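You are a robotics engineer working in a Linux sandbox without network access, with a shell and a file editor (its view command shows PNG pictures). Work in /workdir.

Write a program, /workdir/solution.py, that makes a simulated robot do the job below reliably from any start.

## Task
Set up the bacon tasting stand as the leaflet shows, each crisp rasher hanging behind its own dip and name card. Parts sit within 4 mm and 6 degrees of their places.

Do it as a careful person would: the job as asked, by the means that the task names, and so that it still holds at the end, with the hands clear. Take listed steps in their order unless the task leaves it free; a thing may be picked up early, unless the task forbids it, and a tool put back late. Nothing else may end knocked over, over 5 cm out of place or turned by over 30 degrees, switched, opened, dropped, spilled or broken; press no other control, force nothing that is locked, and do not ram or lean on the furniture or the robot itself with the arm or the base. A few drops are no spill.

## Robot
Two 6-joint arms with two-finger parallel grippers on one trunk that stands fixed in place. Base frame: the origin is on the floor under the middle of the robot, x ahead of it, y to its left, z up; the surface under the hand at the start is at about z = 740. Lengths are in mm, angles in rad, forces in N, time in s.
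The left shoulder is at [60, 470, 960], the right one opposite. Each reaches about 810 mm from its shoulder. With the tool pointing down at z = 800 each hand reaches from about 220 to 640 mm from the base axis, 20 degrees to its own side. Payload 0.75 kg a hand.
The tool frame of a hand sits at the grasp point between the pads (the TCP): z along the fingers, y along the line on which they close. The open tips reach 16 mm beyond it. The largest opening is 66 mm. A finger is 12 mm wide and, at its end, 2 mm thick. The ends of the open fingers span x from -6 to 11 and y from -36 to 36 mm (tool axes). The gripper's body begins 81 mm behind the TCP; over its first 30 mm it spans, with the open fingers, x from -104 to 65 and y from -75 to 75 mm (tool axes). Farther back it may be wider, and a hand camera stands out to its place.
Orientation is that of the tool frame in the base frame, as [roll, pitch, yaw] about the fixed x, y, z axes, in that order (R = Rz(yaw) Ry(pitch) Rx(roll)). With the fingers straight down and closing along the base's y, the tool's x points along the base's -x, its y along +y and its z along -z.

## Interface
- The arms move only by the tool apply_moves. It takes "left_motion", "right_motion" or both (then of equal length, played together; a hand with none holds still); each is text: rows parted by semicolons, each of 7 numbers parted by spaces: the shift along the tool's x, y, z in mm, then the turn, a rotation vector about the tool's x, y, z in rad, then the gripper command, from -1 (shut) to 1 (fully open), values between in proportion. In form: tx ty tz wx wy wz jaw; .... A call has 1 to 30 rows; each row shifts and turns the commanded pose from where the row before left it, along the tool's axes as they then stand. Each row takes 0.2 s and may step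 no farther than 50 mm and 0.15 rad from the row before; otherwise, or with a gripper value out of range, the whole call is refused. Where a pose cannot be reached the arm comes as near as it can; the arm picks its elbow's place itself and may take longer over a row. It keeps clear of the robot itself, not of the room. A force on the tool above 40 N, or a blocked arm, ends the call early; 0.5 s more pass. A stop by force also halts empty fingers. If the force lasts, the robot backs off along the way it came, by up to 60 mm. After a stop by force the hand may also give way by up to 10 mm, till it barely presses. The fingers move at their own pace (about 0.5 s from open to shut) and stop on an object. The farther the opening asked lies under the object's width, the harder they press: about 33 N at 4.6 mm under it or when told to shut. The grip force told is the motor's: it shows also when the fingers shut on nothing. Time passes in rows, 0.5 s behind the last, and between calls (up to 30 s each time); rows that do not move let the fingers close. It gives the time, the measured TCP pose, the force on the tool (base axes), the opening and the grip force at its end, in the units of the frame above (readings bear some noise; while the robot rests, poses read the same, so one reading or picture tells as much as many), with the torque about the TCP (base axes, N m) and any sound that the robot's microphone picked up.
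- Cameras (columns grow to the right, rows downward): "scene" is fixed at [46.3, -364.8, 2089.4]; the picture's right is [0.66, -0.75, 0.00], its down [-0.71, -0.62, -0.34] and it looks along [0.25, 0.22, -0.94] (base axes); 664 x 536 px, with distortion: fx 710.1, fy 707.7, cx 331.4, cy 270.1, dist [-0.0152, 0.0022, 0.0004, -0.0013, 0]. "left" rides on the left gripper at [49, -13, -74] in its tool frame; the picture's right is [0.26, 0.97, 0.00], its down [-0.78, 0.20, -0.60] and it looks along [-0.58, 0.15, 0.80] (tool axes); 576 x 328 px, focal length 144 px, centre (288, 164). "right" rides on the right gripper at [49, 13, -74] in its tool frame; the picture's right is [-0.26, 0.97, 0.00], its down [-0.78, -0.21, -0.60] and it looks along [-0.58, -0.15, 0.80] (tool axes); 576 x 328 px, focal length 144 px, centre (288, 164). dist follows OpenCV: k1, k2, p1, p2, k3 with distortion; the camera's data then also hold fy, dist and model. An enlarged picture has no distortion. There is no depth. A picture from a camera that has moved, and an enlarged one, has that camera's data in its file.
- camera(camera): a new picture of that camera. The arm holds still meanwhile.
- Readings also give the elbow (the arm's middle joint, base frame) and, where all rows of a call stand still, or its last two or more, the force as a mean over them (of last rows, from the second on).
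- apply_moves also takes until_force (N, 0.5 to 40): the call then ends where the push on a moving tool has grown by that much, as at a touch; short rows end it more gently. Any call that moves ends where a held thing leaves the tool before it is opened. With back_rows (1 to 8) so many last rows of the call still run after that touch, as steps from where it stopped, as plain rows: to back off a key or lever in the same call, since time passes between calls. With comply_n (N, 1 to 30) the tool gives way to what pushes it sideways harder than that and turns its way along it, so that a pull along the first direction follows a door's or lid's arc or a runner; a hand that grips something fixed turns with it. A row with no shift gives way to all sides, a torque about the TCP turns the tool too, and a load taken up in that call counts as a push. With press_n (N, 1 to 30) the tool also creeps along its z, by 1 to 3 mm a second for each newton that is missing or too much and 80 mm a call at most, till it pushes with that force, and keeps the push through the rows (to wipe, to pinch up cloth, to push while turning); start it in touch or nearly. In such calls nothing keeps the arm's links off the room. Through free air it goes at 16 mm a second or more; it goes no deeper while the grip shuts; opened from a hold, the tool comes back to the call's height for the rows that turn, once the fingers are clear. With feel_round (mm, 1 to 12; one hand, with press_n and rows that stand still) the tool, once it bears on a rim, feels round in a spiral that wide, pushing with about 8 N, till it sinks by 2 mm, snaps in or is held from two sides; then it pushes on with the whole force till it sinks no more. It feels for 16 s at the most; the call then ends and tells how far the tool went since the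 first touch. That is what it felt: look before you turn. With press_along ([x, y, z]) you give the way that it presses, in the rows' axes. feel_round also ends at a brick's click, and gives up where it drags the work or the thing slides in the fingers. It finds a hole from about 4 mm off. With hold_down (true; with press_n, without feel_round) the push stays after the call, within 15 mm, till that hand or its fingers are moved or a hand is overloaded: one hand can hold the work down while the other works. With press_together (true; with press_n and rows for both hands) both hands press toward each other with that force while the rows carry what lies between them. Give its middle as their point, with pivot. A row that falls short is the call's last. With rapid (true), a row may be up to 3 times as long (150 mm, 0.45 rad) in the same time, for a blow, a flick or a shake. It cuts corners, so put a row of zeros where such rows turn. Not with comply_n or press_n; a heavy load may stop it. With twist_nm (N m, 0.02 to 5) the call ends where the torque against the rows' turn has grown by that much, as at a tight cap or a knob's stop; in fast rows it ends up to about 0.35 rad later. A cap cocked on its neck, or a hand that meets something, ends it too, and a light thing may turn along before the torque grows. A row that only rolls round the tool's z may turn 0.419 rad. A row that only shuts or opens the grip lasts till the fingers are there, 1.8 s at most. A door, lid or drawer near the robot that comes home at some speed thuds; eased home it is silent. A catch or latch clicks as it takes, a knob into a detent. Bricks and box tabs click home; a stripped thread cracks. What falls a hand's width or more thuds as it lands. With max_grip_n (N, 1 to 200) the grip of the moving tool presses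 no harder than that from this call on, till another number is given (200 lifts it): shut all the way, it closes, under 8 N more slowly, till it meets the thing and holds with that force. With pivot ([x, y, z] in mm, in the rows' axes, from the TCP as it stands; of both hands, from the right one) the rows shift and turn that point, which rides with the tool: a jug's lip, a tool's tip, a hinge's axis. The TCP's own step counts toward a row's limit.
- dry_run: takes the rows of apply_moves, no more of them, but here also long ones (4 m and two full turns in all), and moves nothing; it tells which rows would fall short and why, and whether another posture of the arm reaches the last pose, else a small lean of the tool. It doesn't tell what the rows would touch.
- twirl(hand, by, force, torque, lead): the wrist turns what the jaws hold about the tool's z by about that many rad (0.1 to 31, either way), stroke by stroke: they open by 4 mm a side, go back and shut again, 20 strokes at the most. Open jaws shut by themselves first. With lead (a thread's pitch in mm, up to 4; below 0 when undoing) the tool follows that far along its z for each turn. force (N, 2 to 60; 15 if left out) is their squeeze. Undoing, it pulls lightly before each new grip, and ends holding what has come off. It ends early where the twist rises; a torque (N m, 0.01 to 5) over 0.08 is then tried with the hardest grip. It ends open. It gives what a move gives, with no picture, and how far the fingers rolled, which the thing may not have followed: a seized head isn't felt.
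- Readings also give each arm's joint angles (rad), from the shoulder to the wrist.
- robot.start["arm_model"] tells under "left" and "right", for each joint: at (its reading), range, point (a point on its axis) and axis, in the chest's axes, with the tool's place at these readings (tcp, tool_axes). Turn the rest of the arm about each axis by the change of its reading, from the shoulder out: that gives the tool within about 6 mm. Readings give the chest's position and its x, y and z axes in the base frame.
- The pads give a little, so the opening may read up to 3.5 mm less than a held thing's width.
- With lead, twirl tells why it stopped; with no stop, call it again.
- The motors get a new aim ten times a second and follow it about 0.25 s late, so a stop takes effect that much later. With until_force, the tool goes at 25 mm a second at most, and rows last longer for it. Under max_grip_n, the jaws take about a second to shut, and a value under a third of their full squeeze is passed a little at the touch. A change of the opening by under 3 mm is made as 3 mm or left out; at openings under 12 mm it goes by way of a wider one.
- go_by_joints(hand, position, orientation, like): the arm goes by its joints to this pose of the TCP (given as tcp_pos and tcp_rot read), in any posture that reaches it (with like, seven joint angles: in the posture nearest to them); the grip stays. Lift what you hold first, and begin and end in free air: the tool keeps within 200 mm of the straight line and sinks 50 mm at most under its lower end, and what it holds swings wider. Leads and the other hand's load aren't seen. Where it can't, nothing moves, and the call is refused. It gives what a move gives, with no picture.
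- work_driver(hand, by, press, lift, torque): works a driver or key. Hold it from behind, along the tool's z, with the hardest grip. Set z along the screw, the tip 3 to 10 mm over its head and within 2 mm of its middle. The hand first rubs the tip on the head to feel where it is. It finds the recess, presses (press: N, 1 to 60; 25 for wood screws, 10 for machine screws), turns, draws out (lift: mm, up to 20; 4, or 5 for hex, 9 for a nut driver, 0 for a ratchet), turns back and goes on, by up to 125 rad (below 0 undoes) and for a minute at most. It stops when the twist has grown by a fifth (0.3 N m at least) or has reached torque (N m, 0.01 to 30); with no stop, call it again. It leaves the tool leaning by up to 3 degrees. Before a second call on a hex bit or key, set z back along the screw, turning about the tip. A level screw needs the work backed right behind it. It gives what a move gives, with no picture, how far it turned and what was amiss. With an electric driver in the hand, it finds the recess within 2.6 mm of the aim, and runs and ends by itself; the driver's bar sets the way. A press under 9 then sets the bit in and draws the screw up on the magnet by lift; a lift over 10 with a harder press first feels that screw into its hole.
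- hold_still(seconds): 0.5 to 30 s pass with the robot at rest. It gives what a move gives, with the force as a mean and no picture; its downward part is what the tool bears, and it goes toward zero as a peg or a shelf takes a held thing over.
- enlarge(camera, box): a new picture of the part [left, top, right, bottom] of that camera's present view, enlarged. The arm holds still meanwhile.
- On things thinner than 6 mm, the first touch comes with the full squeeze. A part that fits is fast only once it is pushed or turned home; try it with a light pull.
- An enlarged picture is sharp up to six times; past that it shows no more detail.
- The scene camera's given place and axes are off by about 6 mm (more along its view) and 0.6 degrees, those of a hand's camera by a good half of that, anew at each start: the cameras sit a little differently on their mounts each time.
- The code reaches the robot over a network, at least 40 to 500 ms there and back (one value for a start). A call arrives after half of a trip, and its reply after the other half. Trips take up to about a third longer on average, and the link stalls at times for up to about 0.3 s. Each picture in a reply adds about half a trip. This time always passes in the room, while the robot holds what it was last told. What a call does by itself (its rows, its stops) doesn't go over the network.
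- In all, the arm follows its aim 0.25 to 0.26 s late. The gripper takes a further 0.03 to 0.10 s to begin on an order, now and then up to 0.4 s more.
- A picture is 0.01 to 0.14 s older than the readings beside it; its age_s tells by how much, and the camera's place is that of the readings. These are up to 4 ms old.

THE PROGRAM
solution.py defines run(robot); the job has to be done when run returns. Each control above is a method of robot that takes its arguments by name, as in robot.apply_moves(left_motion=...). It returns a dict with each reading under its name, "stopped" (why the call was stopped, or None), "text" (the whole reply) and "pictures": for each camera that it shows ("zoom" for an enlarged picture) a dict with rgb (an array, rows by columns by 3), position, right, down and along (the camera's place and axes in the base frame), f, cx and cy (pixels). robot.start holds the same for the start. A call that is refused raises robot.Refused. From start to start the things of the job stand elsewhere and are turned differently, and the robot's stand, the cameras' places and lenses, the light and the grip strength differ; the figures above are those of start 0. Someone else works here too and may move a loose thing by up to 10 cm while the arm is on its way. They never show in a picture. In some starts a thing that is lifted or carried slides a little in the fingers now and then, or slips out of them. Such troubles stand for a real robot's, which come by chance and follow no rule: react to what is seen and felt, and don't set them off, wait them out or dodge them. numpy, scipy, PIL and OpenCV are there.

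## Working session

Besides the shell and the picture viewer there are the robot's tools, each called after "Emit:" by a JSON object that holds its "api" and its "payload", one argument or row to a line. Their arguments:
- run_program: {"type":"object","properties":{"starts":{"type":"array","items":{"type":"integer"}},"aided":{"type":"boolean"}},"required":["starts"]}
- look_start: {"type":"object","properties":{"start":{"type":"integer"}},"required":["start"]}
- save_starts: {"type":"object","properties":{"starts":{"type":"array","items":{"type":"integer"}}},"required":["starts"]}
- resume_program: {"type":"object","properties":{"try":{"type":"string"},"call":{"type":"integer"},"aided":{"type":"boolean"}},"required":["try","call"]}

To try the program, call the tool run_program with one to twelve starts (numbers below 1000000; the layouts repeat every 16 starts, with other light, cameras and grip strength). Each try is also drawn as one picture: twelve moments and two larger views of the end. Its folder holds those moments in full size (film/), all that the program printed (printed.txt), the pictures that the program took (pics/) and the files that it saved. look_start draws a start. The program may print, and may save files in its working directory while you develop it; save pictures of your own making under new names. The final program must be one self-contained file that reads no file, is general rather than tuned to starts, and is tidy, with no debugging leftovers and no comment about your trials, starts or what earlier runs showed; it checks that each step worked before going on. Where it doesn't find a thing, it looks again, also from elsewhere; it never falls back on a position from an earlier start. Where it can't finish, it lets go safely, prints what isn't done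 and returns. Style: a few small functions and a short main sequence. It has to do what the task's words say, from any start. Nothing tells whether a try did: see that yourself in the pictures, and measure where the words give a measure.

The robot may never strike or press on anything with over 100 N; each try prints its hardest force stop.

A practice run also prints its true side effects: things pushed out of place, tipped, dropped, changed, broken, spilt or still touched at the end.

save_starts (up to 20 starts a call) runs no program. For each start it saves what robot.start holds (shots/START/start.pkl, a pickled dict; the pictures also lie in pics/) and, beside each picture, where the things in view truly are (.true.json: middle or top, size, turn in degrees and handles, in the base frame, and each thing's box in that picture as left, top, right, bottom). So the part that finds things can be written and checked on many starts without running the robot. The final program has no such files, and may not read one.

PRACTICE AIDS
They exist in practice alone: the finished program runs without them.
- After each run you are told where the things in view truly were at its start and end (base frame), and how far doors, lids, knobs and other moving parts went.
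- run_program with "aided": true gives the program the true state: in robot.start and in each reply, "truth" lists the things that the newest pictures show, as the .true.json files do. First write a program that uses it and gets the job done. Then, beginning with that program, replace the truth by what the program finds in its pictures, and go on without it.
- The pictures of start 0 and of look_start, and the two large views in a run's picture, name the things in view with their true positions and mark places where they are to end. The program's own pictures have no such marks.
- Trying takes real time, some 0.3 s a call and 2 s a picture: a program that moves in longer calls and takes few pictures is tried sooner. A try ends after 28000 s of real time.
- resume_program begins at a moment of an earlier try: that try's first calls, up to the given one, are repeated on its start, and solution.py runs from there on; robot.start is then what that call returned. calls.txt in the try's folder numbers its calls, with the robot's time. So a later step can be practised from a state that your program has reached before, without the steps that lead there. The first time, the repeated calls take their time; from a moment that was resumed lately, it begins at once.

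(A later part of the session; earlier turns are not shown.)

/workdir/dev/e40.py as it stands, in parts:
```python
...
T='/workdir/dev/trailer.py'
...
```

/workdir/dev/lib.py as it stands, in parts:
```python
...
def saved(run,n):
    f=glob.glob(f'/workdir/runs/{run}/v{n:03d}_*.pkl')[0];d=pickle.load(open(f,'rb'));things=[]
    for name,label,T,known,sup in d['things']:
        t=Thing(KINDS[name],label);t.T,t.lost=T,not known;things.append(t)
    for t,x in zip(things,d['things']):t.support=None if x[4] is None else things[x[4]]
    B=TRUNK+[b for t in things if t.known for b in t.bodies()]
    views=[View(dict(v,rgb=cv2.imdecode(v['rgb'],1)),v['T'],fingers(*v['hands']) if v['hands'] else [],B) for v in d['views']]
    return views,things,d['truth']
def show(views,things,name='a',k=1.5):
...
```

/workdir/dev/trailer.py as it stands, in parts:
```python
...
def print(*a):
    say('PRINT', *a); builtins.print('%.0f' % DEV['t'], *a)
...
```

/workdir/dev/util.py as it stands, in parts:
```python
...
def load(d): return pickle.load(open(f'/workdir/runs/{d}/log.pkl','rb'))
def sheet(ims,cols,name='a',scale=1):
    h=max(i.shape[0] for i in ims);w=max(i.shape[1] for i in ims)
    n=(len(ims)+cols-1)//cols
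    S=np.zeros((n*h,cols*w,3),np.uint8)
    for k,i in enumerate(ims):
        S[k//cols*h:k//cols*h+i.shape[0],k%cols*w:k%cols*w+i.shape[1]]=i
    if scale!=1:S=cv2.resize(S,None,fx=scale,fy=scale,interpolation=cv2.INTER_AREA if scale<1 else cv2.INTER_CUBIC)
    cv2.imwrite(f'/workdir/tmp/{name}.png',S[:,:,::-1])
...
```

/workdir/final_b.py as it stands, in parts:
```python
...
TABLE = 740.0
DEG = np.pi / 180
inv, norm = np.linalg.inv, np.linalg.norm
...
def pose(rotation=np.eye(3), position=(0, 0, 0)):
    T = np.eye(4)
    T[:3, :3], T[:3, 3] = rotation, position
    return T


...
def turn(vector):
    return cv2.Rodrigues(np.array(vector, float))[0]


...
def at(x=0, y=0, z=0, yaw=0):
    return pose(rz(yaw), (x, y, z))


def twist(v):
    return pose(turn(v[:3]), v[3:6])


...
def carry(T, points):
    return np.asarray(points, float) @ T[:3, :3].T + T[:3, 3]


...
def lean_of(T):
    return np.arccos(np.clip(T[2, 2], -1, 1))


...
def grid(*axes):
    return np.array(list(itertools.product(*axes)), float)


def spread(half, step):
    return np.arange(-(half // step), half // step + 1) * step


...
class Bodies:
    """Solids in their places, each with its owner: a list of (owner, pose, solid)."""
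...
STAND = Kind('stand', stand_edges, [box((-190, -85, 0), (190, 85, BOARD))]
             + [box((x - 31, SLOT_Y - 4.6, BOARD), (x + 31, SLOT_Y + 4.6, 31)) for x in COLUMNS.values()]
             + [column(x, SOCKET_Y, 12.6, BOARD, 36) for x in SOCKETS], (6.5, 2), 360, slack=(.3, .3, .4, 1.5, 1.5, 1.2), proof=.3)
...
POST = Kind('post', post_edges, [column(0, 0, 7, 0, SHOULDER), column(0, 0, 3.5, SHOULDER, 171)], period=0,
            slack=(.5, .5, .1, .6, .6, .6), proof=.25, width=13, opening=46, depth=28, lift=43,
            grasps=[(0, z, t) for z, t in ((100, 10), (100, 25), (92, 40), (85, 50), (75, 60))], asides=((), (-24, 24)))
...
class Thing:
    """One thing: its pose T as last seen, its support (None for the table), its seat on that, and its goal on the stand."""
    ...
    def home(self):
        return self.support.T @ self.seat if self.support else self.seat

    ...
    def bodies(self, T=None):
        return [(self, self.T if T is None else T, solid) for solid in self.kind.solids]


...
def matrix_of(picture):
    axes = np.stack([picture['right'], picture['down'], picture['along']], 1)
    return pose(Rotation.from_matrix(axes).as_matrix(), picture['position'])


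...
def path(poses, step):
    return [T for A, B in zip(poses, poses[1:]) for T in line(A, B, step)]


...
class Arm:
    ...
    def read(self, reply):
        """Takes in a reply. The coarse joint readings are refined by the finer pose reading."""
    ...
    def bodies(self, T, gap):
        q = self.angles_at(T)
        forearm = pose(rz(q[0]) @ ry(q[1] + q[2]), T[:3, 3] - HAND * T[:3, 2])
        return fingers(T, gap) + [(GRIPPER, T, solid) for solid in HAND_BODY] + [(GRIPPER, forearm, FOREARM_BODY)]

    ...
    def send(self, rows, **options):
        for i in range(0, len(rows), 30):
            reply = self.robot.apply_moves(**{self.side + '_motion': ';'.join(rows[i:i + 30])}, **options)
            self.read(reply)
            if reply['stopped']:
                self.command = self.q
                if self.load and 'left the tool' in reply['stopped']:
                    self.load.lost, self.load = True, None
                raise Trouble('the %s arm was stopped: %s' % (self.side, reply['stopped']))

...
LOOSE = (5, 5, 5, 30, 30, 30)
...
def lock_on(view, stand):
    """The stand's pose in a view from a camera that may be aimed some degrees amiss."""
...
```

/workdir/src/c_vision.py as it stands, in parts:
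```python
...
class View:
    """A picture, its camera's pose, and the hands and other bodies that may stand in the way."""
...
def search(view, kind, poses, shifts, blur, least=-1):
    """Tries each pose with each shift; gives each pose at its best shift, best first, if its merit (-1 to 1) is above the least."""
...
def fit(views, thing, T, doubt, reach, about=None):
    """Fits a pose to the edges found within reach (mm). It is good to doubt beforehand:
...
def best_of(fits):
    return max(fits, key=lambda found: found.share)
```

View /workdir/runs/038_start136/film.png

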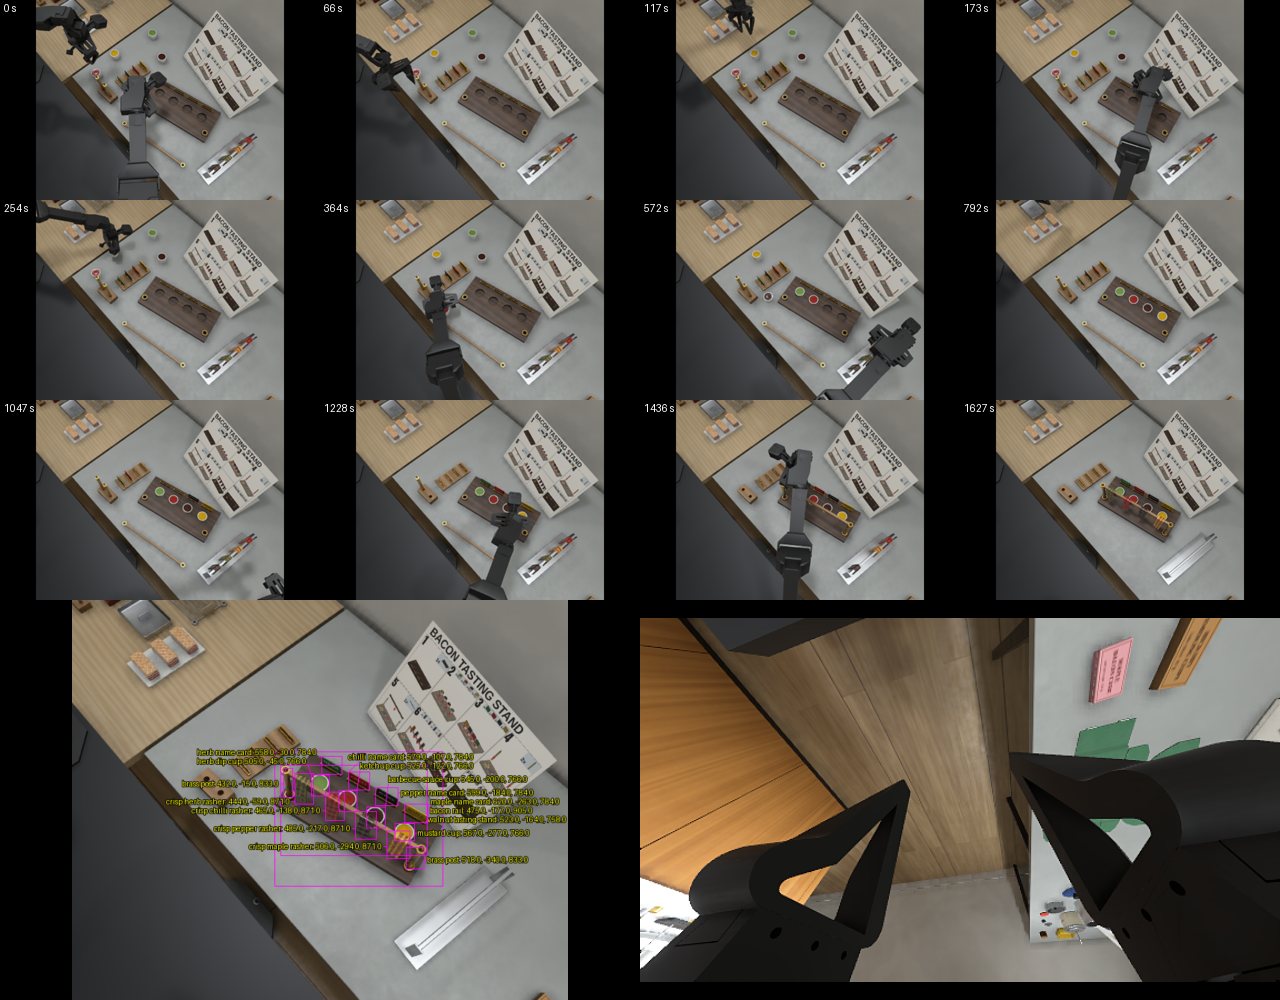

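Emit:
{"api": "run_program", "payload": {
  "starts": [114,115,116,117,118,121]
}}

```text
start 114: the program ran to its end; ended at 1583 s after 651 calls; force stops 0; side effects: none; picture: runs/040_start114/film.png
truly, at the start (base frame, mm): walnut tasting stand middle [449.0, -76.0, 758.0], turned -85.0 degrees; brass post middle [307.0, 260.0, 829.0], turned -108.0 degrees; brass post middle [290.0, 208.0, 829.0], turned -108.0 degrees; bacon rail middle [313.0, -75.0, 747.0], turned -87.0 degrees; crisp maple rasher middle [519.0, -422.0, 815.0], turned 10.0 degrees; mustard cup middle [437.0, 320.0, 758.0], turned 67.0 degrees; maple name card middle [527.0, 207.0, 774.0], turned -89.0 degrees; crisp pepper rasher middle [397.0, -444.0, 815.0], turned 10.0 degrees; barbecue sauce cup middle [644.0, 202.0, 758.0], turned 49.0 degrees; pepper name card middle [431.0, 205.0, 774.0], turned -89.0 degrees; crisp chilli rasher middle [580.0, -411.0, 815.0], turned 10.0 degrees; ketchup cup middle [623.0, 286.0, 758.0], turned -106.0 degrees; chilli name card middle [479.0, 206.0, 774.0], turned -89.0 degrees; crisp herb rasher middle [458.0, -433.0, 815.0], turned 10.0 degrees; herb dip cup middle [649.0, 119.0, 758.0], turned 53.0 degrees; herb name card middle [383.0, 204.0, 774.0], turned -89.0 degrees
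truly, at the end (base frame, mm): walnut tasting stand middle [449.0, -76.0, 758.0], turned -85.0 degrees; brass post middle [512.0, -239.0, 833.0], turned -86.0 degrees; brass post middle [486.0, 95.0, 833.0], turned -104.0 degrees; bacon rail middle [499.0, -72.0, 905.0], turned -86.0 degrees; crisp maple rasher middle [490.0, 48.0, 871.0], turned 94.0 degrees; mustard cup middle [428.0, 42.0, 766.0], turned 60.0 degrees; maple name card middle [372.0, 39.0, 784.0], turned -86.0 degrees; crisp pepper rasher middle [496.0, -33.0, 871.0], turned 94.0 degrees; barbecue sauce cup middle [435.0, -38.0, 766.0], turned 33.0 degrees; pepper name card middle [378.0, -40.0, 784.0], turned -85.0 degrees; crisp chilli rasher middle [503.0, -111.0, 871.0], turned 94.0 degrees; ketchup cup middle [441.0, -117.0, 766.0], turned -91.0 degrees; chilli name card middle [384.0, -121.0, 784.0], turned -85.0 degrees; crisp herb rasher middle [509.0, -192.0, 871.0], turned 93.0 degrees; herb dip cup middle [448.0, -197.0, 766.0], turned 58.0 degrees; herb name card middle [391.0, -201.0, 784.0], turned -86.0 degrees
the left arm was stopped: stopped in row 10 (left hand): the held thing left the tool; the commanded pose is now the measured one
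the left arm was stopped: stopped in row 8 (left hand): the held thing left the tool; the commanded pose is now the measured one
the stand is set up

start 115: the program ran to its end; ended at 1321 s after 585 calls; force stops 0; side effects: none; picture: runs/040_start115/film.png
truly, at the start (base frame, mm): walnut tasting stand middle [377.0, -136.0, 758.0], turned -96.0 degrees; brass post middle [286.0, 224.0, 829.0], turned -115.0 degrees; brass post middle [263.0, 175.0, 829.0], turned -115.0 degrees; bacon rail middle [576.0, -76.0, 747.0], turned -86.0 degrees; crisp maple rasher middle [521.0, -411.0, 815.0], turned -1.0 degrees; mustard cup middle [716.0, 153.0, 758.0], turned 60.0 degrees; maple name card middle [509.0, 134.0, 774.0], turned -92.0 degrees; crisp pepper rasher middle [397.0, -409.0, 815.0], turned -1.0 degrees; barbecue sauce cup middle [622.0, 203.0, 758.0], turned 35.0 degrees; pepper name card middle [413.0, 138.0, 774.0], turned -92.0 degrees; crisp chilli rasher middle [583.0, -412.0, 815.0], turned -1.0 degrees; ketchup cup middle [320.0, 304.0, 758.0], turned 126.0 degrees; chilli name card middle [461.0, 136.0, 774.0], turned -92.0 degrees; crisp herb rasher middle [459.0, -410.0, 815.0], turned -1.0 degrees; herb dip cup middle [471.0, 276.0, 758.0], turned -103.0 degrees; herb name card middle [365.0, 140.0, 774.0], turned -92.0 degrees
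truly, at the end (base frame, mm): walnut tasting stand middle [377.0, -135.0, 758.0], turned -96.0 degrees; brass post middle [408.0, -308.0, 833.0], turned -97.0 degrees; brass post middle [446.0, 26.0, 833.0], turned -106.0 degrees; bacon rail middle [427.0, -141.0, 905.0], turned -96.0 degrees; crisp maple rasher middle [441.0, -20.0, 871.0], turned 82.0 degrees; mustard cup middle [379.0, -16.0, 766.0], turned 92.0 degrees; maple name card middle [323.0, -10.0, 784.0], turned -97.0 degrees; crisp pepper rasher middle [431.0, -101.0, 871.0], turned 83.0 degrees; barbecue sauce cup middle [370.0, -95.0, 766.0], turned 18.0 degrees; pepper name card middle [314.0, -87.0, 784.0], turned -96.0 degrees; crisp chilli rasher middle [422.0, -181.0, 871.0], turned 83.0 degrees; ketchup cup middle [361.0, -174.0, 766.0], turned 180.0 degrees; chilli name card middle [305.0, -168.0, 784.0], turned -96.0 degrees; crisp herb rasher middle [415.0, -260.0, 871.0], turned 83.0 degrees; herb dip cup middle [352.0, -252.0, 766.0], turned -90.0 degrees; herb name card middle [296.0, -246.0, 784.0], turned -96.0 degrees
the stand is set up

start 116: the program ran to its end; ended at 1371 s after 604 calls; force stops 0; side effects: none; picture: runs/040_start116/film.png
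truly, at the start (base frame, mm): walnut tasting stand middle [422.0, -148.0, 758.0], turned -90.0 degrees; brass post middle [277.0, 169.0, 829.0], turned -83.0 degrees; brass post middle [284.0, 116.0, 829.0], turned -83.0 degrees; bacon rail middle [254.0, -151.0, 747.0], turned -101.0 degrees; crisp maple rasher middle [406.0, -462.0, 815.0], turned -4.0 degrees; mustard cup middle [432.0, 279.0, 758.0], turned 168.0 degrees; maple name card middle [525.0, 111.0, 774.0], turned -101.0 degrees; crisp pepper rasher middle [283.0, -453.0, 815.0], turned -4.0 degrees; barbecue sauce cup middle [567.0, 295.0, 758.0], turned -75.0 degrees; pepper name card middle [431.0, 130.0, 774.0], turned -101.0 degrees; crisp chilli rasher middle [468.0, -466.0, 815.0], turned -4.0 degrees; ketchup cup middle [237.0, 286.0, 758.0], turned -30.0 degrees; chilli name card middle [478.0, 120.0, 774.0], turned -101.0 degrees; crisp herb rasher middle [345.0, -457.0, 815.0], turned -4.0 degrees; herb dip cup middle [566.0, -77.0, 758.0], turned -38.0 degrees; herb name card middle [384.0, 139.0, 774.0], turned -101.0 degrees
truly, at the end (base frame, mm): walnut tasting stand middle [422.0, -148.0, 758.0], turned -90.0 degrees; brass post middle [474.0, -316.0, 833.0], turned -128.0 degrees; brass post middle [471.0, 20.0, 833.0], turned -65.0 degrees; bacon rail middle [472.0, -147.0, 905.0], turned -89.0 degrees; crisp maple rasher middle [471.0, -28.0, 871.0], turned 88.0 degrees; mustard cup middle [408.0, -28.0, 766.0], turned 159.0 degrees; maple name card middle [353.0, -27.0, 784.0], turned -89.0 degrees; crisp pepper rasher middle [471.0, -109.0, 871.0], turned 90.0 degrees; barbecue sauce cup middle [409.0, -108.0, 766.0], turned -134.0 degrees; pepper name card middle [354.0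, -108.0, 784.0], turned -89.0 degrees; crisp chilli rasher middle [471.0, -188.0, 871.0], turned 91.0 degrees; ketchup cup middle [411.0, -187.0, 766.0], turned 92.0 degrees; chilli name card middle [355.0, -189.0, 784.0], turned -90.0 degrees; crisp herb rasher middle [473.0, -269.0, 871.0], turned 89.0 degrees; herb dip cup middle [413.0, -267.0, 766.0], turned -69.0 degrees; herb name card middle [356.0, -269.0, 784.0], turned -90.0 degrees
the stand is set up

start 117: the program ran to its end; ended at 1149 s after 501 calls; force stops 0; side effects: none; picture: runs/040_start117/film.png
truly, at the start (base frame, mm): walnut tasting stand middle [465.0, -71.0, 758.0], turned -86.0 degrees; brass post middle [271.0, 188.0, 829.0], turned -108.0 degrees; brass post middle [254.0, 136.0, 829.0], turned -108.0 degrees; bacon rail middle [257.0, -144.0, 747.0], turned -88.0 degrees; crisp maple rasher middle [436.0, -437.0, 815.0], turned -9.0 degrees; mustard cup middle [456.0, 317.0, 758.0], turned 114.0 degrees; maple name card middle [488.0, 200.0, 774.0], turned -85.0 degrees; crisp pepper rasher middle [313.0, -417.0, 815.0], turned -9.0 degrees; barbecue sauce cup middle [659.0, 304.0, 758.0], turned -157.0 degrees; pepper name card middle [392.0, 191.0, 774.0], turned -85.0 degrees; crisp chilli rasher middle [497.0, -447.0, 815.0], turned -9.0 degrees; ketchup cup middle [340.0, 294.0, 758.0], turned -67.0 degrees; chilli name card middle [440.0, 196.0, 774.0], turned -85.0 degrees; crisp herb rasher middle [375.0, -427.0, 815.0], turned -9.0 degrees; herb dip cup middle [581.0, 260.0, 758.0], turned 108.0 degrees; herb name card middle [344.0, 186.0, 774.0], turned -85.0 degrees
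truly, at the end (base frame, mm): walnut tasting stand middle [465.0, -71.0, 758.0], turned -86.0 degrees; brass post middle [502.0, 78.0, 850.0], turned -87.0 degrees; brass post middle [254.0, 137.0, 829.0], turned -108.0 degrees; bacon rail middle [257.0, -144.0, 747.0], turned -88.0 degrees; crisp maple rasher middle [436.0, -437.0, 815.0], turned -9.0 degrees; mustard cup middle [445.0, 47.0, 766.0], turned 99.0 degrees; maple name card middle [389.0, 43.0, 784.0], turned -86.0 degrees; crisp pepper rasher middle [313.0, -417.0, 815.0], turned -9.0 degrees; barbecue sauce cup middle [450.0, -33.0, 766.0], turned 177.0 degrees; pepper name card middle [394.0, -36.0, 784.0], turned -86.0 degrees; crisp chilli rasher middle [497.0, -447.0, 815.0], turned -9.0 degrees; ketchup cup middle [455.0, -111.0, 766.0], turned -113.0 degrees; chilli name card middle [400.0, -116.0, 784.0], turned -86.0 degrees; crisp herb rasher middle [375.0, -427.0, 815.0], turned -9.0 degrees; herb dip cup middle [462.0, -191.0, 766.0], turned 43.0 degrees; herb name card middle [406.0, -196.0, 784.0], turned -86.0 degrees
the right arm was stopped: stopped in row 8 (right hand): the held thing left the tool; the commanded pose is now the measured one
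no hand can bring the first post to its place
the second post is not where it was
no hand can bring the first post to its place
the second post is not where it was
no hand can bring the first post to its place
the second post is not where it was
no hand can bring the first post to its place
gave up on the second post, the first post
not done: the first post, the second post, the rail, the maple rasher, the pepper rasher, the chilli rasher, the herb rasher

start 118: the program ran to its end; ended at 1413 s after 645 calls; force stops 0; side effects: none; picture: runs/040_start118/film.png
truly, at the start (base frame, mm): walnut tasting stand middle [448.0, -246.0, 758.0], turned -102.0 degrees; brass post middle [244.0, 60.0, 829.0], turned -90.0 degrees; brass post middle [243.0, 6.0, 829.0], turned -90.0 degrees; bacon rail middle [287.0, -266.0, 747.0], turned -91.0 degrees; crisp maple rasher middle [472.0, -575.0, 815.0], turned 19.0 degrees; mustard cup middle [322.0, 95.0, 758.0], turned 161.0 degrees; maple name card middle [555.0, 66.0, 774.0], turned -107.0 degrees; crisp pepper rasher middle [355.0, -615.0, 815.0], turned 19.0 degrees; barbecue sauce cup middle [460.0, 199.0, 758.0], turned 31.0 degrees; pepper name card middle [463.0, 94.0, 774.0], turned -107.0 degrees; crisp chilli rasher middle [531.0, -555.0, 815.0], turned 19.0 degrees; ketchup cup middle [248.0, 202.0, 758.0], turned -89.0 degrees; chilli name card middle [509.0, 80.0, 774.0], turned -107.0 degrees; crisp herb rasher middle [414.0, -595.0, 815.0], turned 19.0 degrees; herb dip cup middle [655.0, 142.0, 758.0], turned -66.0 degrees; herb name card middle [418.0, 109.0, 774.0], turned -107.0 degrees
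truly, at the end (base frame, mm): walnut tasting stand middle [448.0, -246.0, 758.0], turned -102.0 degrees; brass post middle [461.0, -420.0, 833.0], turned 156.0 degrees; brass post middle [533.0, -92.0, 833.0], turned -63.0 degrees; bacon rail middle [497.0, -256.0, 905.0], turned -103.0 degrees; crisp maple rasher middle [523.0, -140.0, 871.0], turned 75.0 degrees; mustard cup middle [462.0, -126.0, 766.0], turned 49.0 degrees; maple name card middle [408.0, -113.0, 784.0], turned -102.0 degrees; crisp pepper rasher middle [506.0, -217.0, 871.0], turned 78.0 degrees; barbecue sauce cup middle [446.0, -203.0, 766.0], turned -35.0 degrees; pepper name card middle [391.0, -191.0, 784.0], turned -103.0 degrees; crisp chilli rasher middle [487.0, -296.0, 871.0], turned 77.0 degrees; ketchup cup middle [428.0, -281.0, 766.0], turned -21.0 degrees; chilli name card middle [374.0, -269.0, 784.0], turned -102.0 degrees; crisp herb rasher middle [470.0, -374.0, 871.0], turned 76.0 degrees; herb dip cup middle [410.0, -360.0, 766.0], turned -169.0 degrees; herb name card middle [357.0, -348.0, 784.0], turned -103.0 degrees
the stand is set up

start 121: the program ran to its end; ended at 1537 s after 678 calls; force stops 0; side effects: none; picture: runs/040_start121/film.png
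truly, at the start (base frame, mm): walnut tasting stand middle [448.0, -116.0, 758.0], turned -93.0 degrees; brass post middle [300.0, 206.0, 829.0], turned -71.0 degrees; brass post middle [317.0, 155.0, 829.0], turned -71.0 degrees; bacon rail middle [289.0, -90.0, 747.0], turned -97.0 degrees; crisp maple rasher middle [472.0, -422.0, 815.0], turned 21.0 degrees; mustard cup middle [605.0, 22.0, 758.0], turned 91.0 degrees; maple name card middle [650.0, 200.0, 774.0], turned -89.0 degrees; crisp pepper rasher middle [357.0, -467.0, 815.0], turned 21.0 degrees; barbecue sauce cup middle [543.0, 357.0, 758.0], turned 107.0 degrees; pepper name card middle [554.0, 199.0, 774.0], turned -89.0 degrees; crisp chilli rasher middle [530.0, -399.0, 815.0], turned 21.0 degrees; ketchup cup middle [435.0, 265.0, 758.0], turned -77.0 degrees; chilli name card middle [602.0, 200.0, 774.0], turned -89.0 degrees; crisp herb rasher middle [415.0, -444.0, 815.0], turned 21.0 degrees; herb dip cup middle [382.0, 345.0, 758.0], turned -122.0 degrees; herb name card middle [506.0, 199.0, 774.0], turned -89.0 degrees
truly, at the end (base frame, mm): walnut tasting stand middle [448.0, -116.0, 758.0], turned -93.0 degrees; brass post middle [490.0, -286.0, 833.0], turned -142.0 degrees; brass post middle [506.0, 50.0, 833.0], turned -53.0 degrees; bacon rail middle [498.0, -118.0, 905.0], turned -93.0 degrees; crisp maple rasher middle [505.0, 3.0, 871.0], turned 88.0 degrees; mustard cup middle [443.0, 6.0, 766.0], turned 68.0 degrees; maple name card middle [386.0, 7.0, 784.0], turned -92.0 degrees; crisp pepper rasher middle [501.0, -79.0, 871.0], turned 86.0 degrees; barbecue sauce cup middle [439.0, -77.0, 766.0], turned 43.0 degrees; pepper name card middle [383.0, -73.0, 784.0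], turned -92.0 degrees; crisp chilli rasher middle [497.0, -158.0, 871.0], turned 87.0 degrees; ketchup cup middle [434.0, -154.0, 766.0], turned -178.0 degrees; chilli name card middle [379.0, -153.0, 784.0], turned -93.0 degrees; crisp herb rasher middle [492.0, -239.0, 871.0], turned 86.0 degrees; herb dip cup middle [431.0, -235.0, 766.0], turned -145.0 degrees; herb name card middle [376.0, -232.0, 784.0], turned -93.0 degrees
the chilli cup is not where it was
the stand is set up
```

```bash
cd /workdir && cat dev/pics.py; for r in 038_start136 038_start109; do echo == $r; python - <<EOF
import glob,json,os
fs=sorted(glob.glob('runs/$r/pics/*.json'));o=[]
for f in fs:
    d=json.load(open(f));p=d.get('position',[0,0,0])
    if p[2]>1600:o.append(os.path.basename(f)[:3])
print(len(fs),' '.join(o))
EOF
done
```

```text
import sys,glob,cv2,numpy as np
from util import *
run=sys.argv[1];cols=int(sys.argv[2]);ims=[]
for n in sys.argv[3:]:
    f=glob.glob(f'/workdir/runs/{run}/pics/{int(n):03d}_*.png')[0];im=gam(cv2.imread(f)[:,:,::-1],.75)
    s=576/im.shape[1];im=cv2.resize(im,None,fx=s,fy=s);im=np.ascontiguousarray(im)
    cv2.putText(im,f.split('/')[-1],(4,16),0,.5,(255,255,0),1,cv2.LINE_AA);ims.append(im)
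sheet(ims,cols)
== 038_start136
211 000 007 008 009 010 012 014 015 016 115 116 117 118 135 136 137 138 278 279 280 281 375 376 556 557 619 620 648 649 753 754
== 038_start109
220 000 007 008 009 010 012 014 015 016 117 118 119 120 161 162 163 164 208 209 210 211 212 213 214 215 316 317 318 319 354 355 491 492 577 578 607 608 710 711 732 733
```

```bash
cd /workdir; python - <<EOF
import glob,json,os
for r in ('040_start117','040_start114'):
  fs=sorted(glob.glob('runs/%s/pics/*.json'%r));o=[]
  for f in fs:
    d=json.load(open(f));p=d.get('position',[0,0,0])
    o.append(os.path.basename(f)[:3]+('S' if p[2]>1600 else os.path.basename(f)[4]))
  print(r,len(fs),' '.join(o[-75:] if '117' in r else [x for x in o if 'S' in x]))
EOF
```

```text
040_start117 187 341z 347l 348z 359l 360z 363l 364z 371l 372z 382l 383z 394l 395z 397l 398z 405l 406z 420l 421z 424S 425S 428l 429z 436l 437z 449l 450z 457r 458z 468S 469S 470S 471S 474l 477r 479S 480S 481S 482S 486r 487z 492S 493S 494S 495S 497l 500r 502S 503S 504S 505S 509r 510z 515S 516S 517S 518S 520l 523r 525S 526S 527S 528S 532r 533z 538S 539S 540S 541S 543l 546r 548S 549S 550S 551S
040_start114 217 000S 008S 009S 010S 011S 012S 014S 015S 016S 117S 118S 119S 120S 254S 255S 257S 258S 271S 272S 273S 274S 305S 306S 441S 442S 450S 451S 458S 459S 549S 550S 558S 559S 566S 567S 606S 607S 707S 708S
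```

View /workdir/runs/040_start117/film.png

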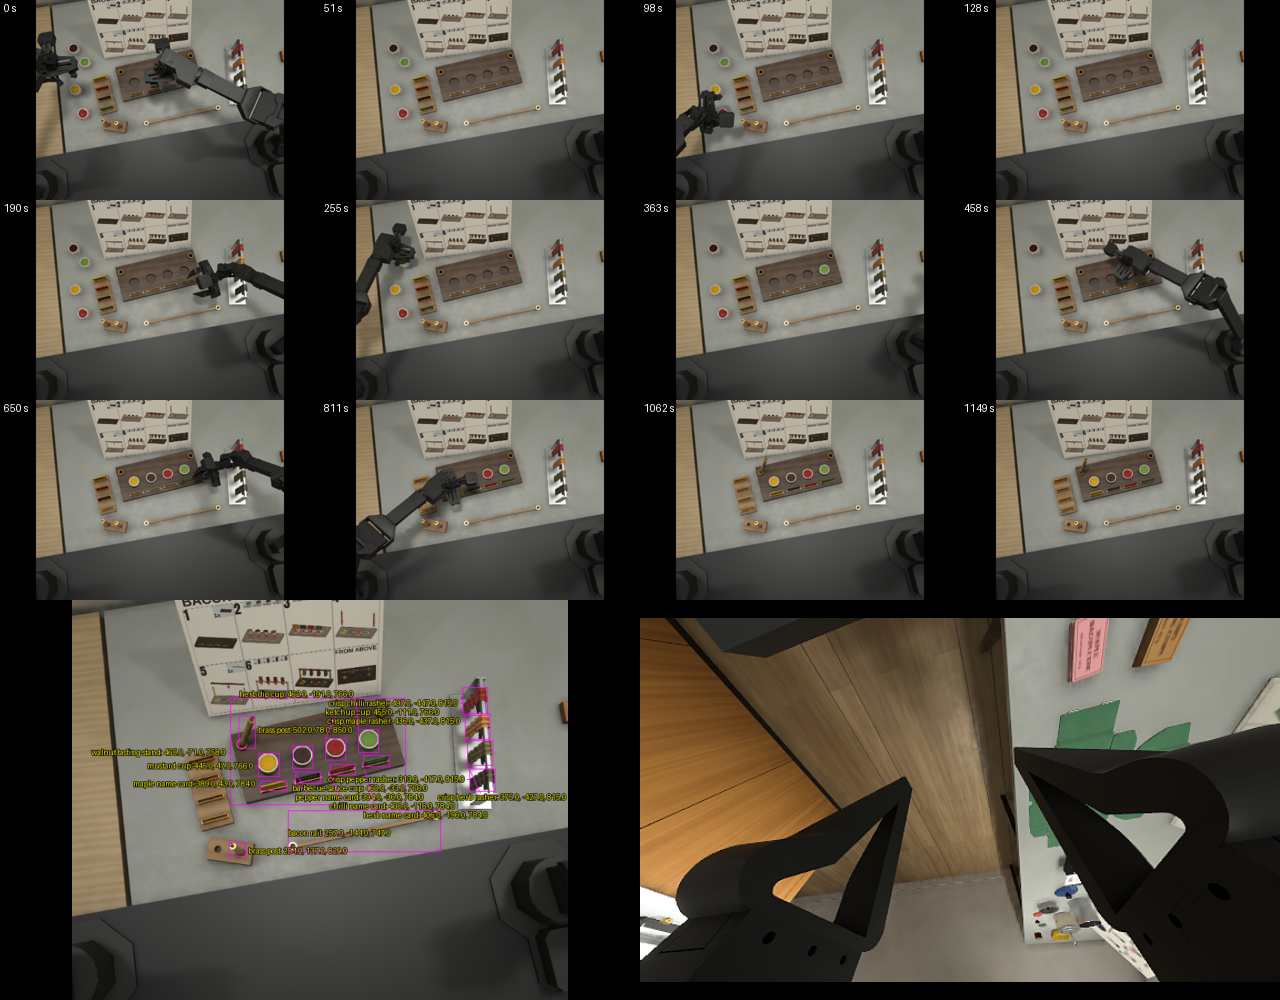

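```bash
cd /workdir/dev && python pics.py 040_start117 3 436 449 450 457 458 474 477 486 487; sed -n '426,470p' ../runs/040_start117/calls.txt | tr '\n' ';' | sed 's/apply_moves/mv/g'
```

```text
426 954.9 s mv;427 955.0 s camera;428 961.0 s mv;429 967.1 s mv;430 967.1 s camera;431 974.5 s mv;432 974.5 s enlarge;433 974.6 s enlarge;434 974.8 s enlarge;435 974.9 s enlarge;436 982.1 s mv;437 988.7 s mv;438 990.7 s mv;439 990.7 s camera;440 990.8 s enlarge;441 997.7 s mv;442 1004.2 s mv;443 1006.0 s mv;444 1006.1 s enlarge;445 1006.2 s enlarge;446 1006.3 s enlarge;447 1006.4 s enlarge;448 1012.8 s mv;449 1012.8 s camera;450 1018.9 s mv;451 1024.9 s mv;452 1025.0 s camera;453 1032.1 s mv;454 1032.2 s enlarge;455 1032.3 s enlarge;456 1032.4 s enlarge;457 1032.5 s enlarge;458 1039.5 s mv;459 1046.2 s mv;460 1048.2 s mv;461 1048.3 s camera;462 1048.4 s enlarge;463 1055.3 s mv;464 1061.9 s mv;465 1063.9 s mv;466 1064.0 s enlarge;467 1064.1 s enlarge;468 1064.2 s enlarge;469 1064.3 s enlarge;470 1070.6 s mv;
```

View /workdir/tmp/a.png

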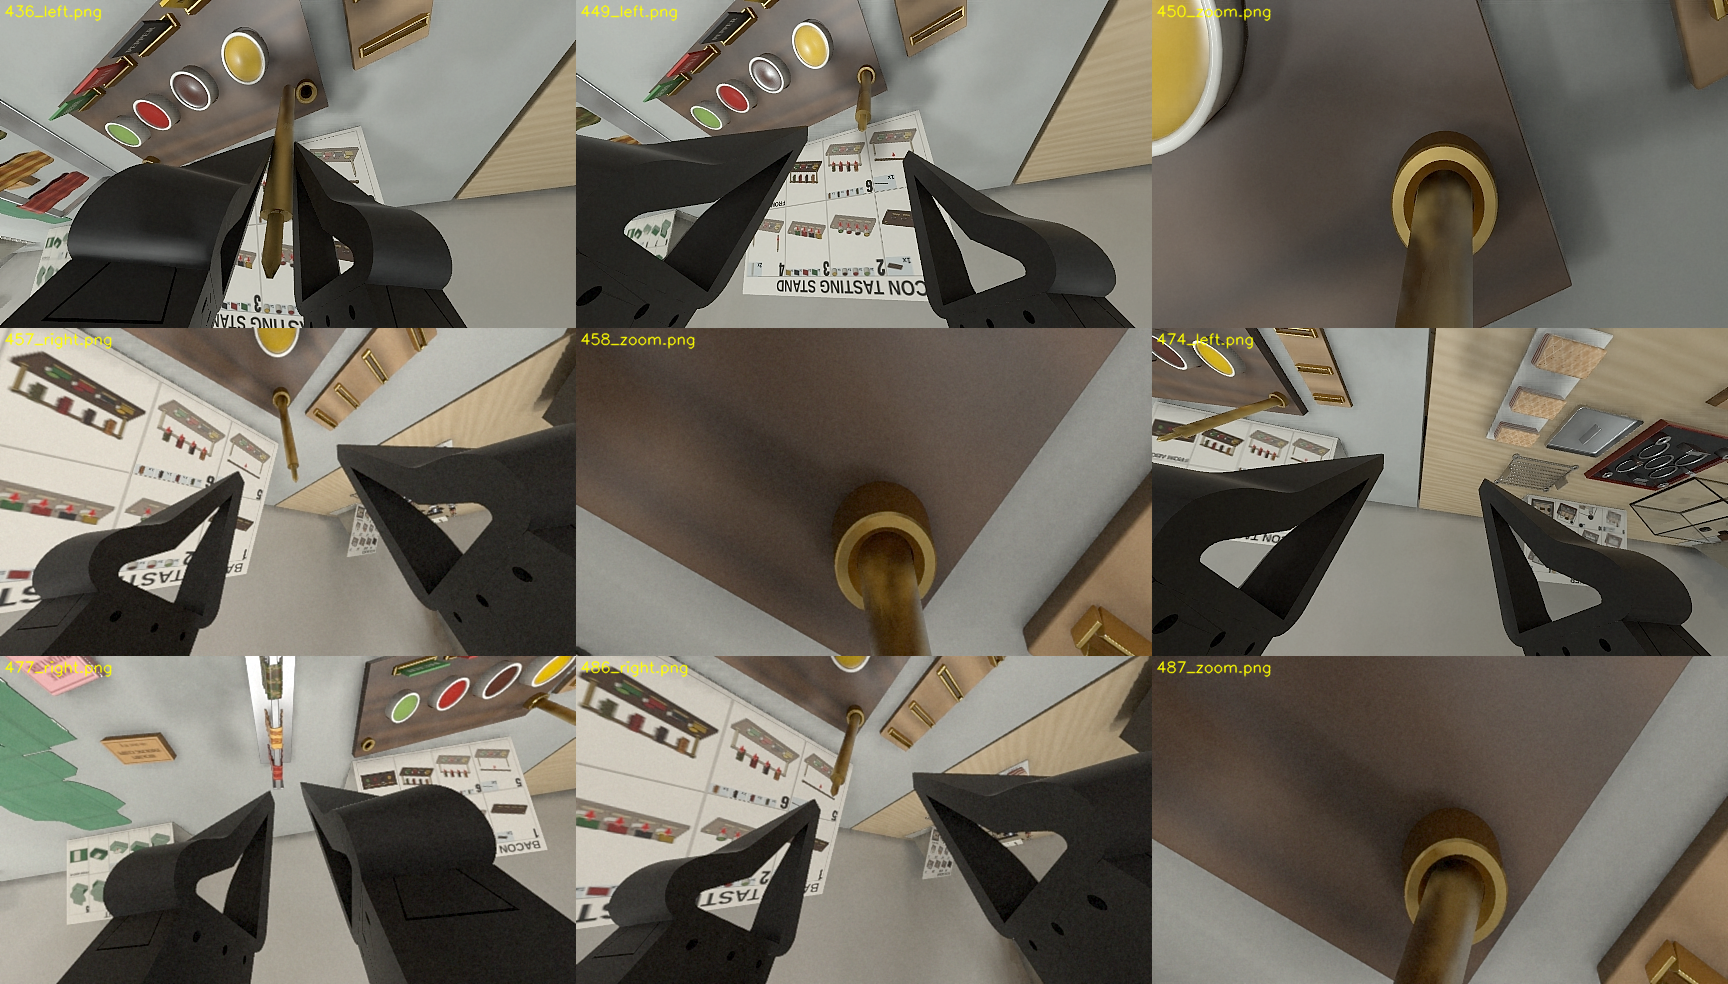

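```bash
cd /workdir/runs && for f in $(grep -l "left the tool" */printed.txt); do d=$(dirname $f); echo "== $d: $(grep -c 'left the tool' $f) $(tail -1 $f | cut -c1-70)"; [ -f $d/dev.txt ] && awk '/TAKE|PUT /{last=$0} /PRINT.*left the tool/{split(last,a," "); print "   ",$1,"after",a[1],a[3],a[5],a[6],"n="n, $11,$12,$13} /TAKE/{n++}' $d/dev.txt; done; ls -d */ | wc -l
```

```text
== 019_start0: 1 1195 not done: the chilli cup, the maple card, the pepper card, the ch
    750.6 after 746.5 PUT chilli cup n=9 row 10 (left
== 020_start8: 1 
    370.5 after 341.7 TAKE chilli cup n=3 row 9 (left
== 022_start0: 1 1271 not done: the pepper cup, the maple card, the pepper card, the fi
    438.9 after 435.2 PUT pepper cup n=4 row 9 (left
== 022_start10: 1 1119 not done: the chilli cup, the herb cup, the herb card, the first 
    320.6 after 318.4 PUT herb cup n=2 row 5 (right
== 023_start2: 1 2123 not done: the maple rasher
    1238.0 after 1199.1 PUT maple rasher n=15 row 15 (right
== 025_start8: 1 1053 not done: the maple cup, the maple card, the pepper card, the chi
    269.0 after 266.8 PUT maple cup n=1 row 5 (left
== 026_start8: 2 [([519.0, 341.0, 763.0], 91)]
== 030_start10: 1 1080 not done: the first post, the second post, the rail, the maple ra
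    315.8 after 306.6 TAKE herb cup n=2 row 6 (right
== 030_start8: 1 1870 the stand is set up
    337.6 after 328.8 TAKE maple cup n=2 row 7 (right
== 031_start19: 1 1546 the stand is set up
    482.2 after 478.8 PUT maple cup n=5 row 8 (left
== 033_start25: 1 1627 the stand is set up
    481.9 after 471.9 TAKE chilli cup n=4 row 6 (left
== 035_start103: 2 not done: the pepper rasher, the herb rasher
== 035_start104: 1 not done: the maple card, the herb card, the first post, the second po
== 038_start109: 2 the stand is set up
== 038_start136: 1 the stand is set up
== 040_start114: 2 the stand is set up
== 040_start117: 1 not done: the first post, the second post, the rail, the maple rasher,
116
```

```bash
cd /workdir/dev && cat > t_jam.py <<'EOF'
from lib import *
import json,os,sys
JAM=[at(z=20)@twist([*lean*DEG,0,0,0,0])@at(z=-3) for lean in grid(spread(21,1.5),spread(21,1.5))]
def pic(run,n):
    f=glob.glob(f'/workdir/runs/{run}/pics/{n:03d}_*.png')[0];d=json.load(open(f[:-3]+'json'))
    d['rgb']=cv2.imread(f)[:,:,::-1].copy();return View(d,matrix_of(d))
def both(views,post,home):
    t0=time.time();up=best_of([fit(views,post,home,POST.slack,3)]+[fit(views,post,home@at(z=z),(3,3,2,3,3,2),5) for z in (0,4)])
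    c=search(views[0],POST,[home@J for J in JAM],np.zeros((1,3)),1.5)[:3]
    jam=best_of(fit(views,post,T,(3,3,2,3,3,2),5) for T in c);return up,jam,time.time()-t0
if sys.argv[1]=='real':
    ims=[]
    for n in (457,486,509,532):
        views=[pic('040_start117',n),pic('040_start117',n+1)];st=Thing(STAND);st.T=at(465,-71,TABLE,-85.7*DEG)
        st.T=lock_on(views[0],st);f=fit(views,st,st.T,LOOSE,3);st.T=f.T
        for v in views:v.bodies=Bodies(st.bodies())
        post=Thing(POST);home=st.T@at(-168,50,8);up,jam,t=both(views,post,home)
        print(n,'stand %.2f up %.2f jam %.2f'%(f.share,up.share,jam.share),'%.1fs'%t,'lean %.1f'%(lean_of(inv(home)@jam.T)/DEG),'mid',carry(at(465,-71,TABLE,-85.7*DEG)@inv(st.T)@jam.T,(0,0,85.5)).round(1),(inv(home)@jam.T)[:3,3].round(1))
        post.T=jam.T;ims+=show(views,[post,st],None)
    sheet(ims[2:6],2)
else:
    R=[]
    for f in sorted(glob.glob('/workdir/runs/03[1-7]*/v*_inspect_*_post.pkl')):
        run=f.split('/')[-2];n=int(os.path.basename(f)[1:4]);fl=os.path.basename(f).split('_')[2]
        views,things,truth=saved(run,n);p=next(t for t in things if t.kind is POST and t.label==fl)
        up,jam,t=both(views,p,p.T);R.append((up.share,jam.share,lean_of(jam.T)/DEG,(inv(p.T)@jam.T)[2,3]))
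    R=np.array(R);print(len(R),np.percentile(R[:,0],[0,5,25,50]).round(2));print(R[np.argsort(R[:,0]-R[:,1])[:8]].round(2))
EOF
time (OMP_NUM_THREADS=1 python t_jam.py real & OMP_NUM_THREADS=1 python t_jam.py up; wait)
```

```text
457 stand 0.41 up 0.39 jam 0.61 1.0s lean 27.6 mid [481.3  80.8 842.5] [-12.9   2.7  18.8]
486 stand 0.50 up 0.11 jam 0.23 0.7s lean 17.9 mid [473.9 102.9 846.2] [-7.5 -1.9 16.8]
509 stand 0.43 up 0.04 jam 0.68 0.7s lean 25.1 mid [507.1  72.7 848.6] [-7.4 -6.2 23.2]
532 stand 0.34 up 0.23 jam 0.44 0.7s lean 19.6 mid [483.1  88.3 843.8] [-8.6  1.3 15.2]
103 [0.46 0.52 0.6  0.64]
[[ 0.51  0.5  18.05 18.99]
 [ 0.57  0.54  2.58 16.93]
 [ 0.49  0.45  1.26 14.31]
 [ 0.49  0.45 18.31 16.81]
 [ 0.53  0.48  2.87 15.49]
 [ 0.57  0.52  1.97 17.75]
 [ 0.68  0.62  3.82 13.39]
 [ 0.46  0.4   3.56 16.65]]
real	1m16.060s
user	1m21.508s
sys	0m0.:00s
```

View /workdir/tmp/a.png

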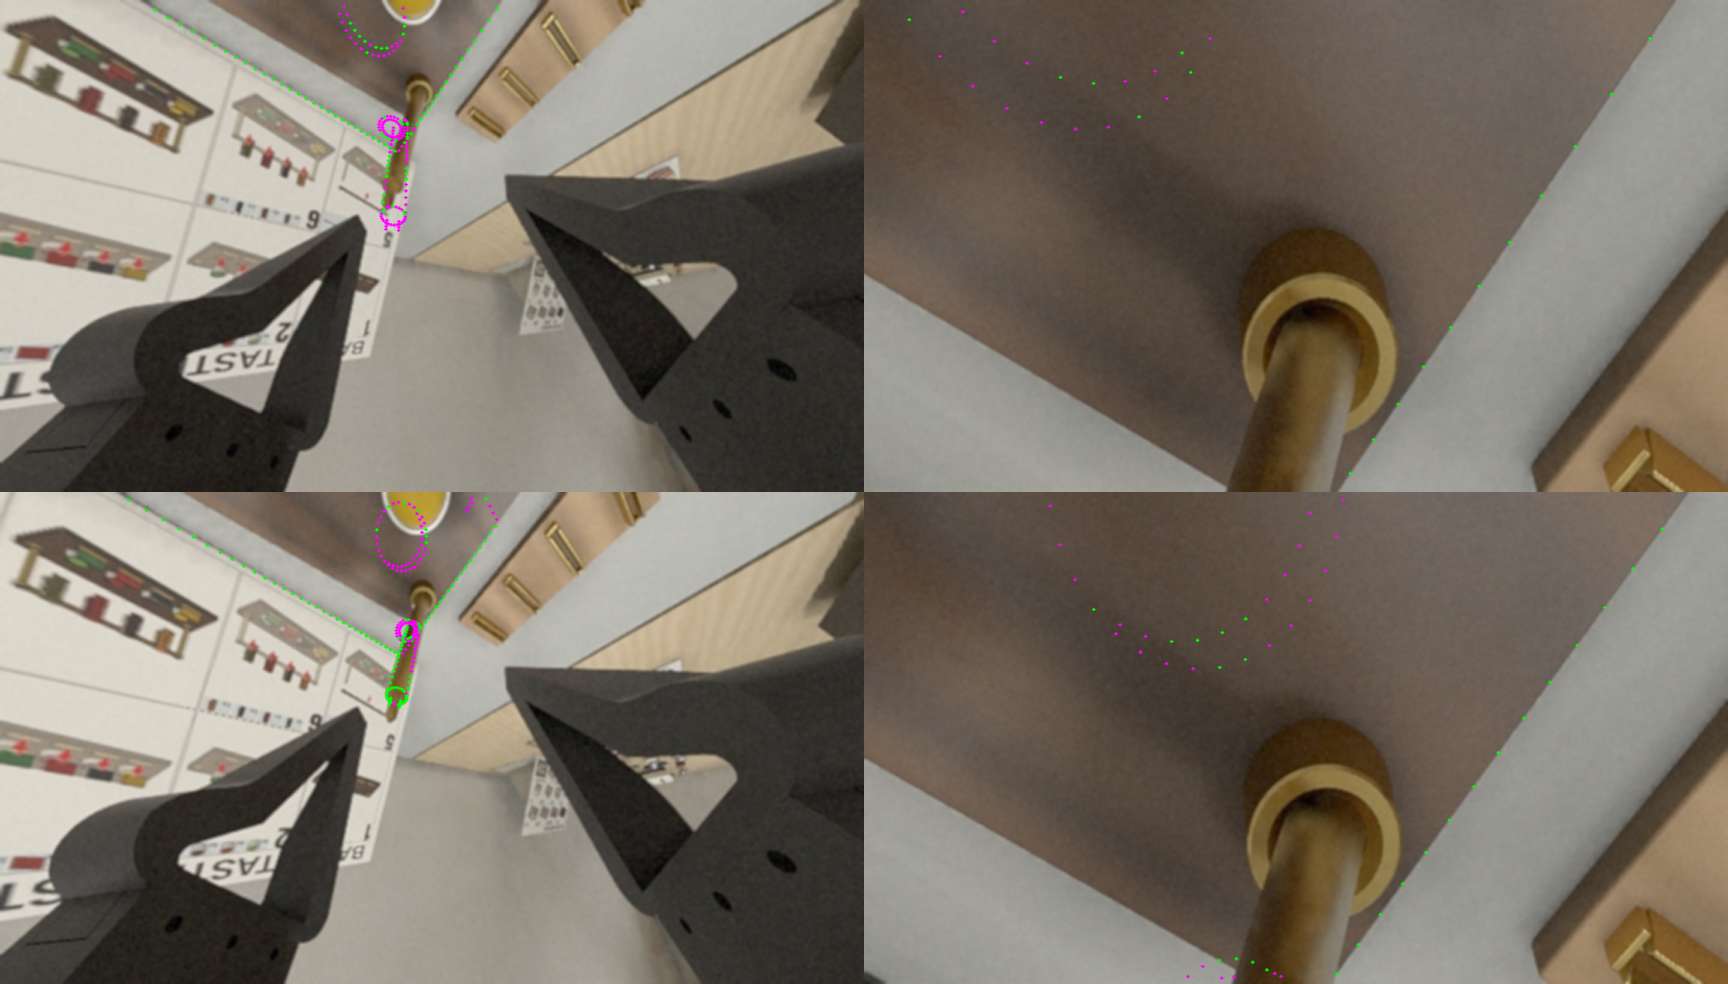

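```bash
cd /workdir/dev && python - <<'EOF'
s=open('t_jam.py').read()
s=s.replace("st.T=lock_on(views[0],st);f=fit(views,st,st.T,LOOSE,3);st.T=f.T",
"""v=views[1];px=np.array((309,232) if n==457 else (303,222));a=carry(inv(v.T),carry(st.T,(-168,50,36)));b=np.r_[(px-v.centre)/v.f,1];a/=norm(a);b/=norm(b)
        st.T=v.T@pose(turn(np.cross(a,b)))@inv(v.T)@st.T;ab=st.T@at(-168,50,36)
        f=best_of(fit(views,st,ab@twist([0,0,r*DEG,0,0,z])@inv(ab)@st.T,(3,3,3,2,2,8),4,ab) for r in (-3,0,3) for z in (-6,0,6));st.T=f.T""")
open('t_jam.py','w').write(s)
EOF
python t_jam.py real
```

```text
457 stand 0.78 up 0.81 jam 0.54 0.8s lean 4.5 mid [494.2  91.5 847.1] [ 5.3 -2.6 13.9]
486 stand 0.82 up 0.18 jam 0.50 0.8s lean 15.3 mid [495.5  77.8 846. ] [  0.8 -16.5  15.5]
509 stand 0.79 up 0.22 jam 0.58 0.8s lean 15.1 mid [497.   78.  846.3] [  0.4 -13.1  15.7]
532 stand 0.76 up 0.22 jam 0.57 0.9s lean 15.0 mid [496.1  77.5 846.5] [  1.5 -15.4  15.9]
```

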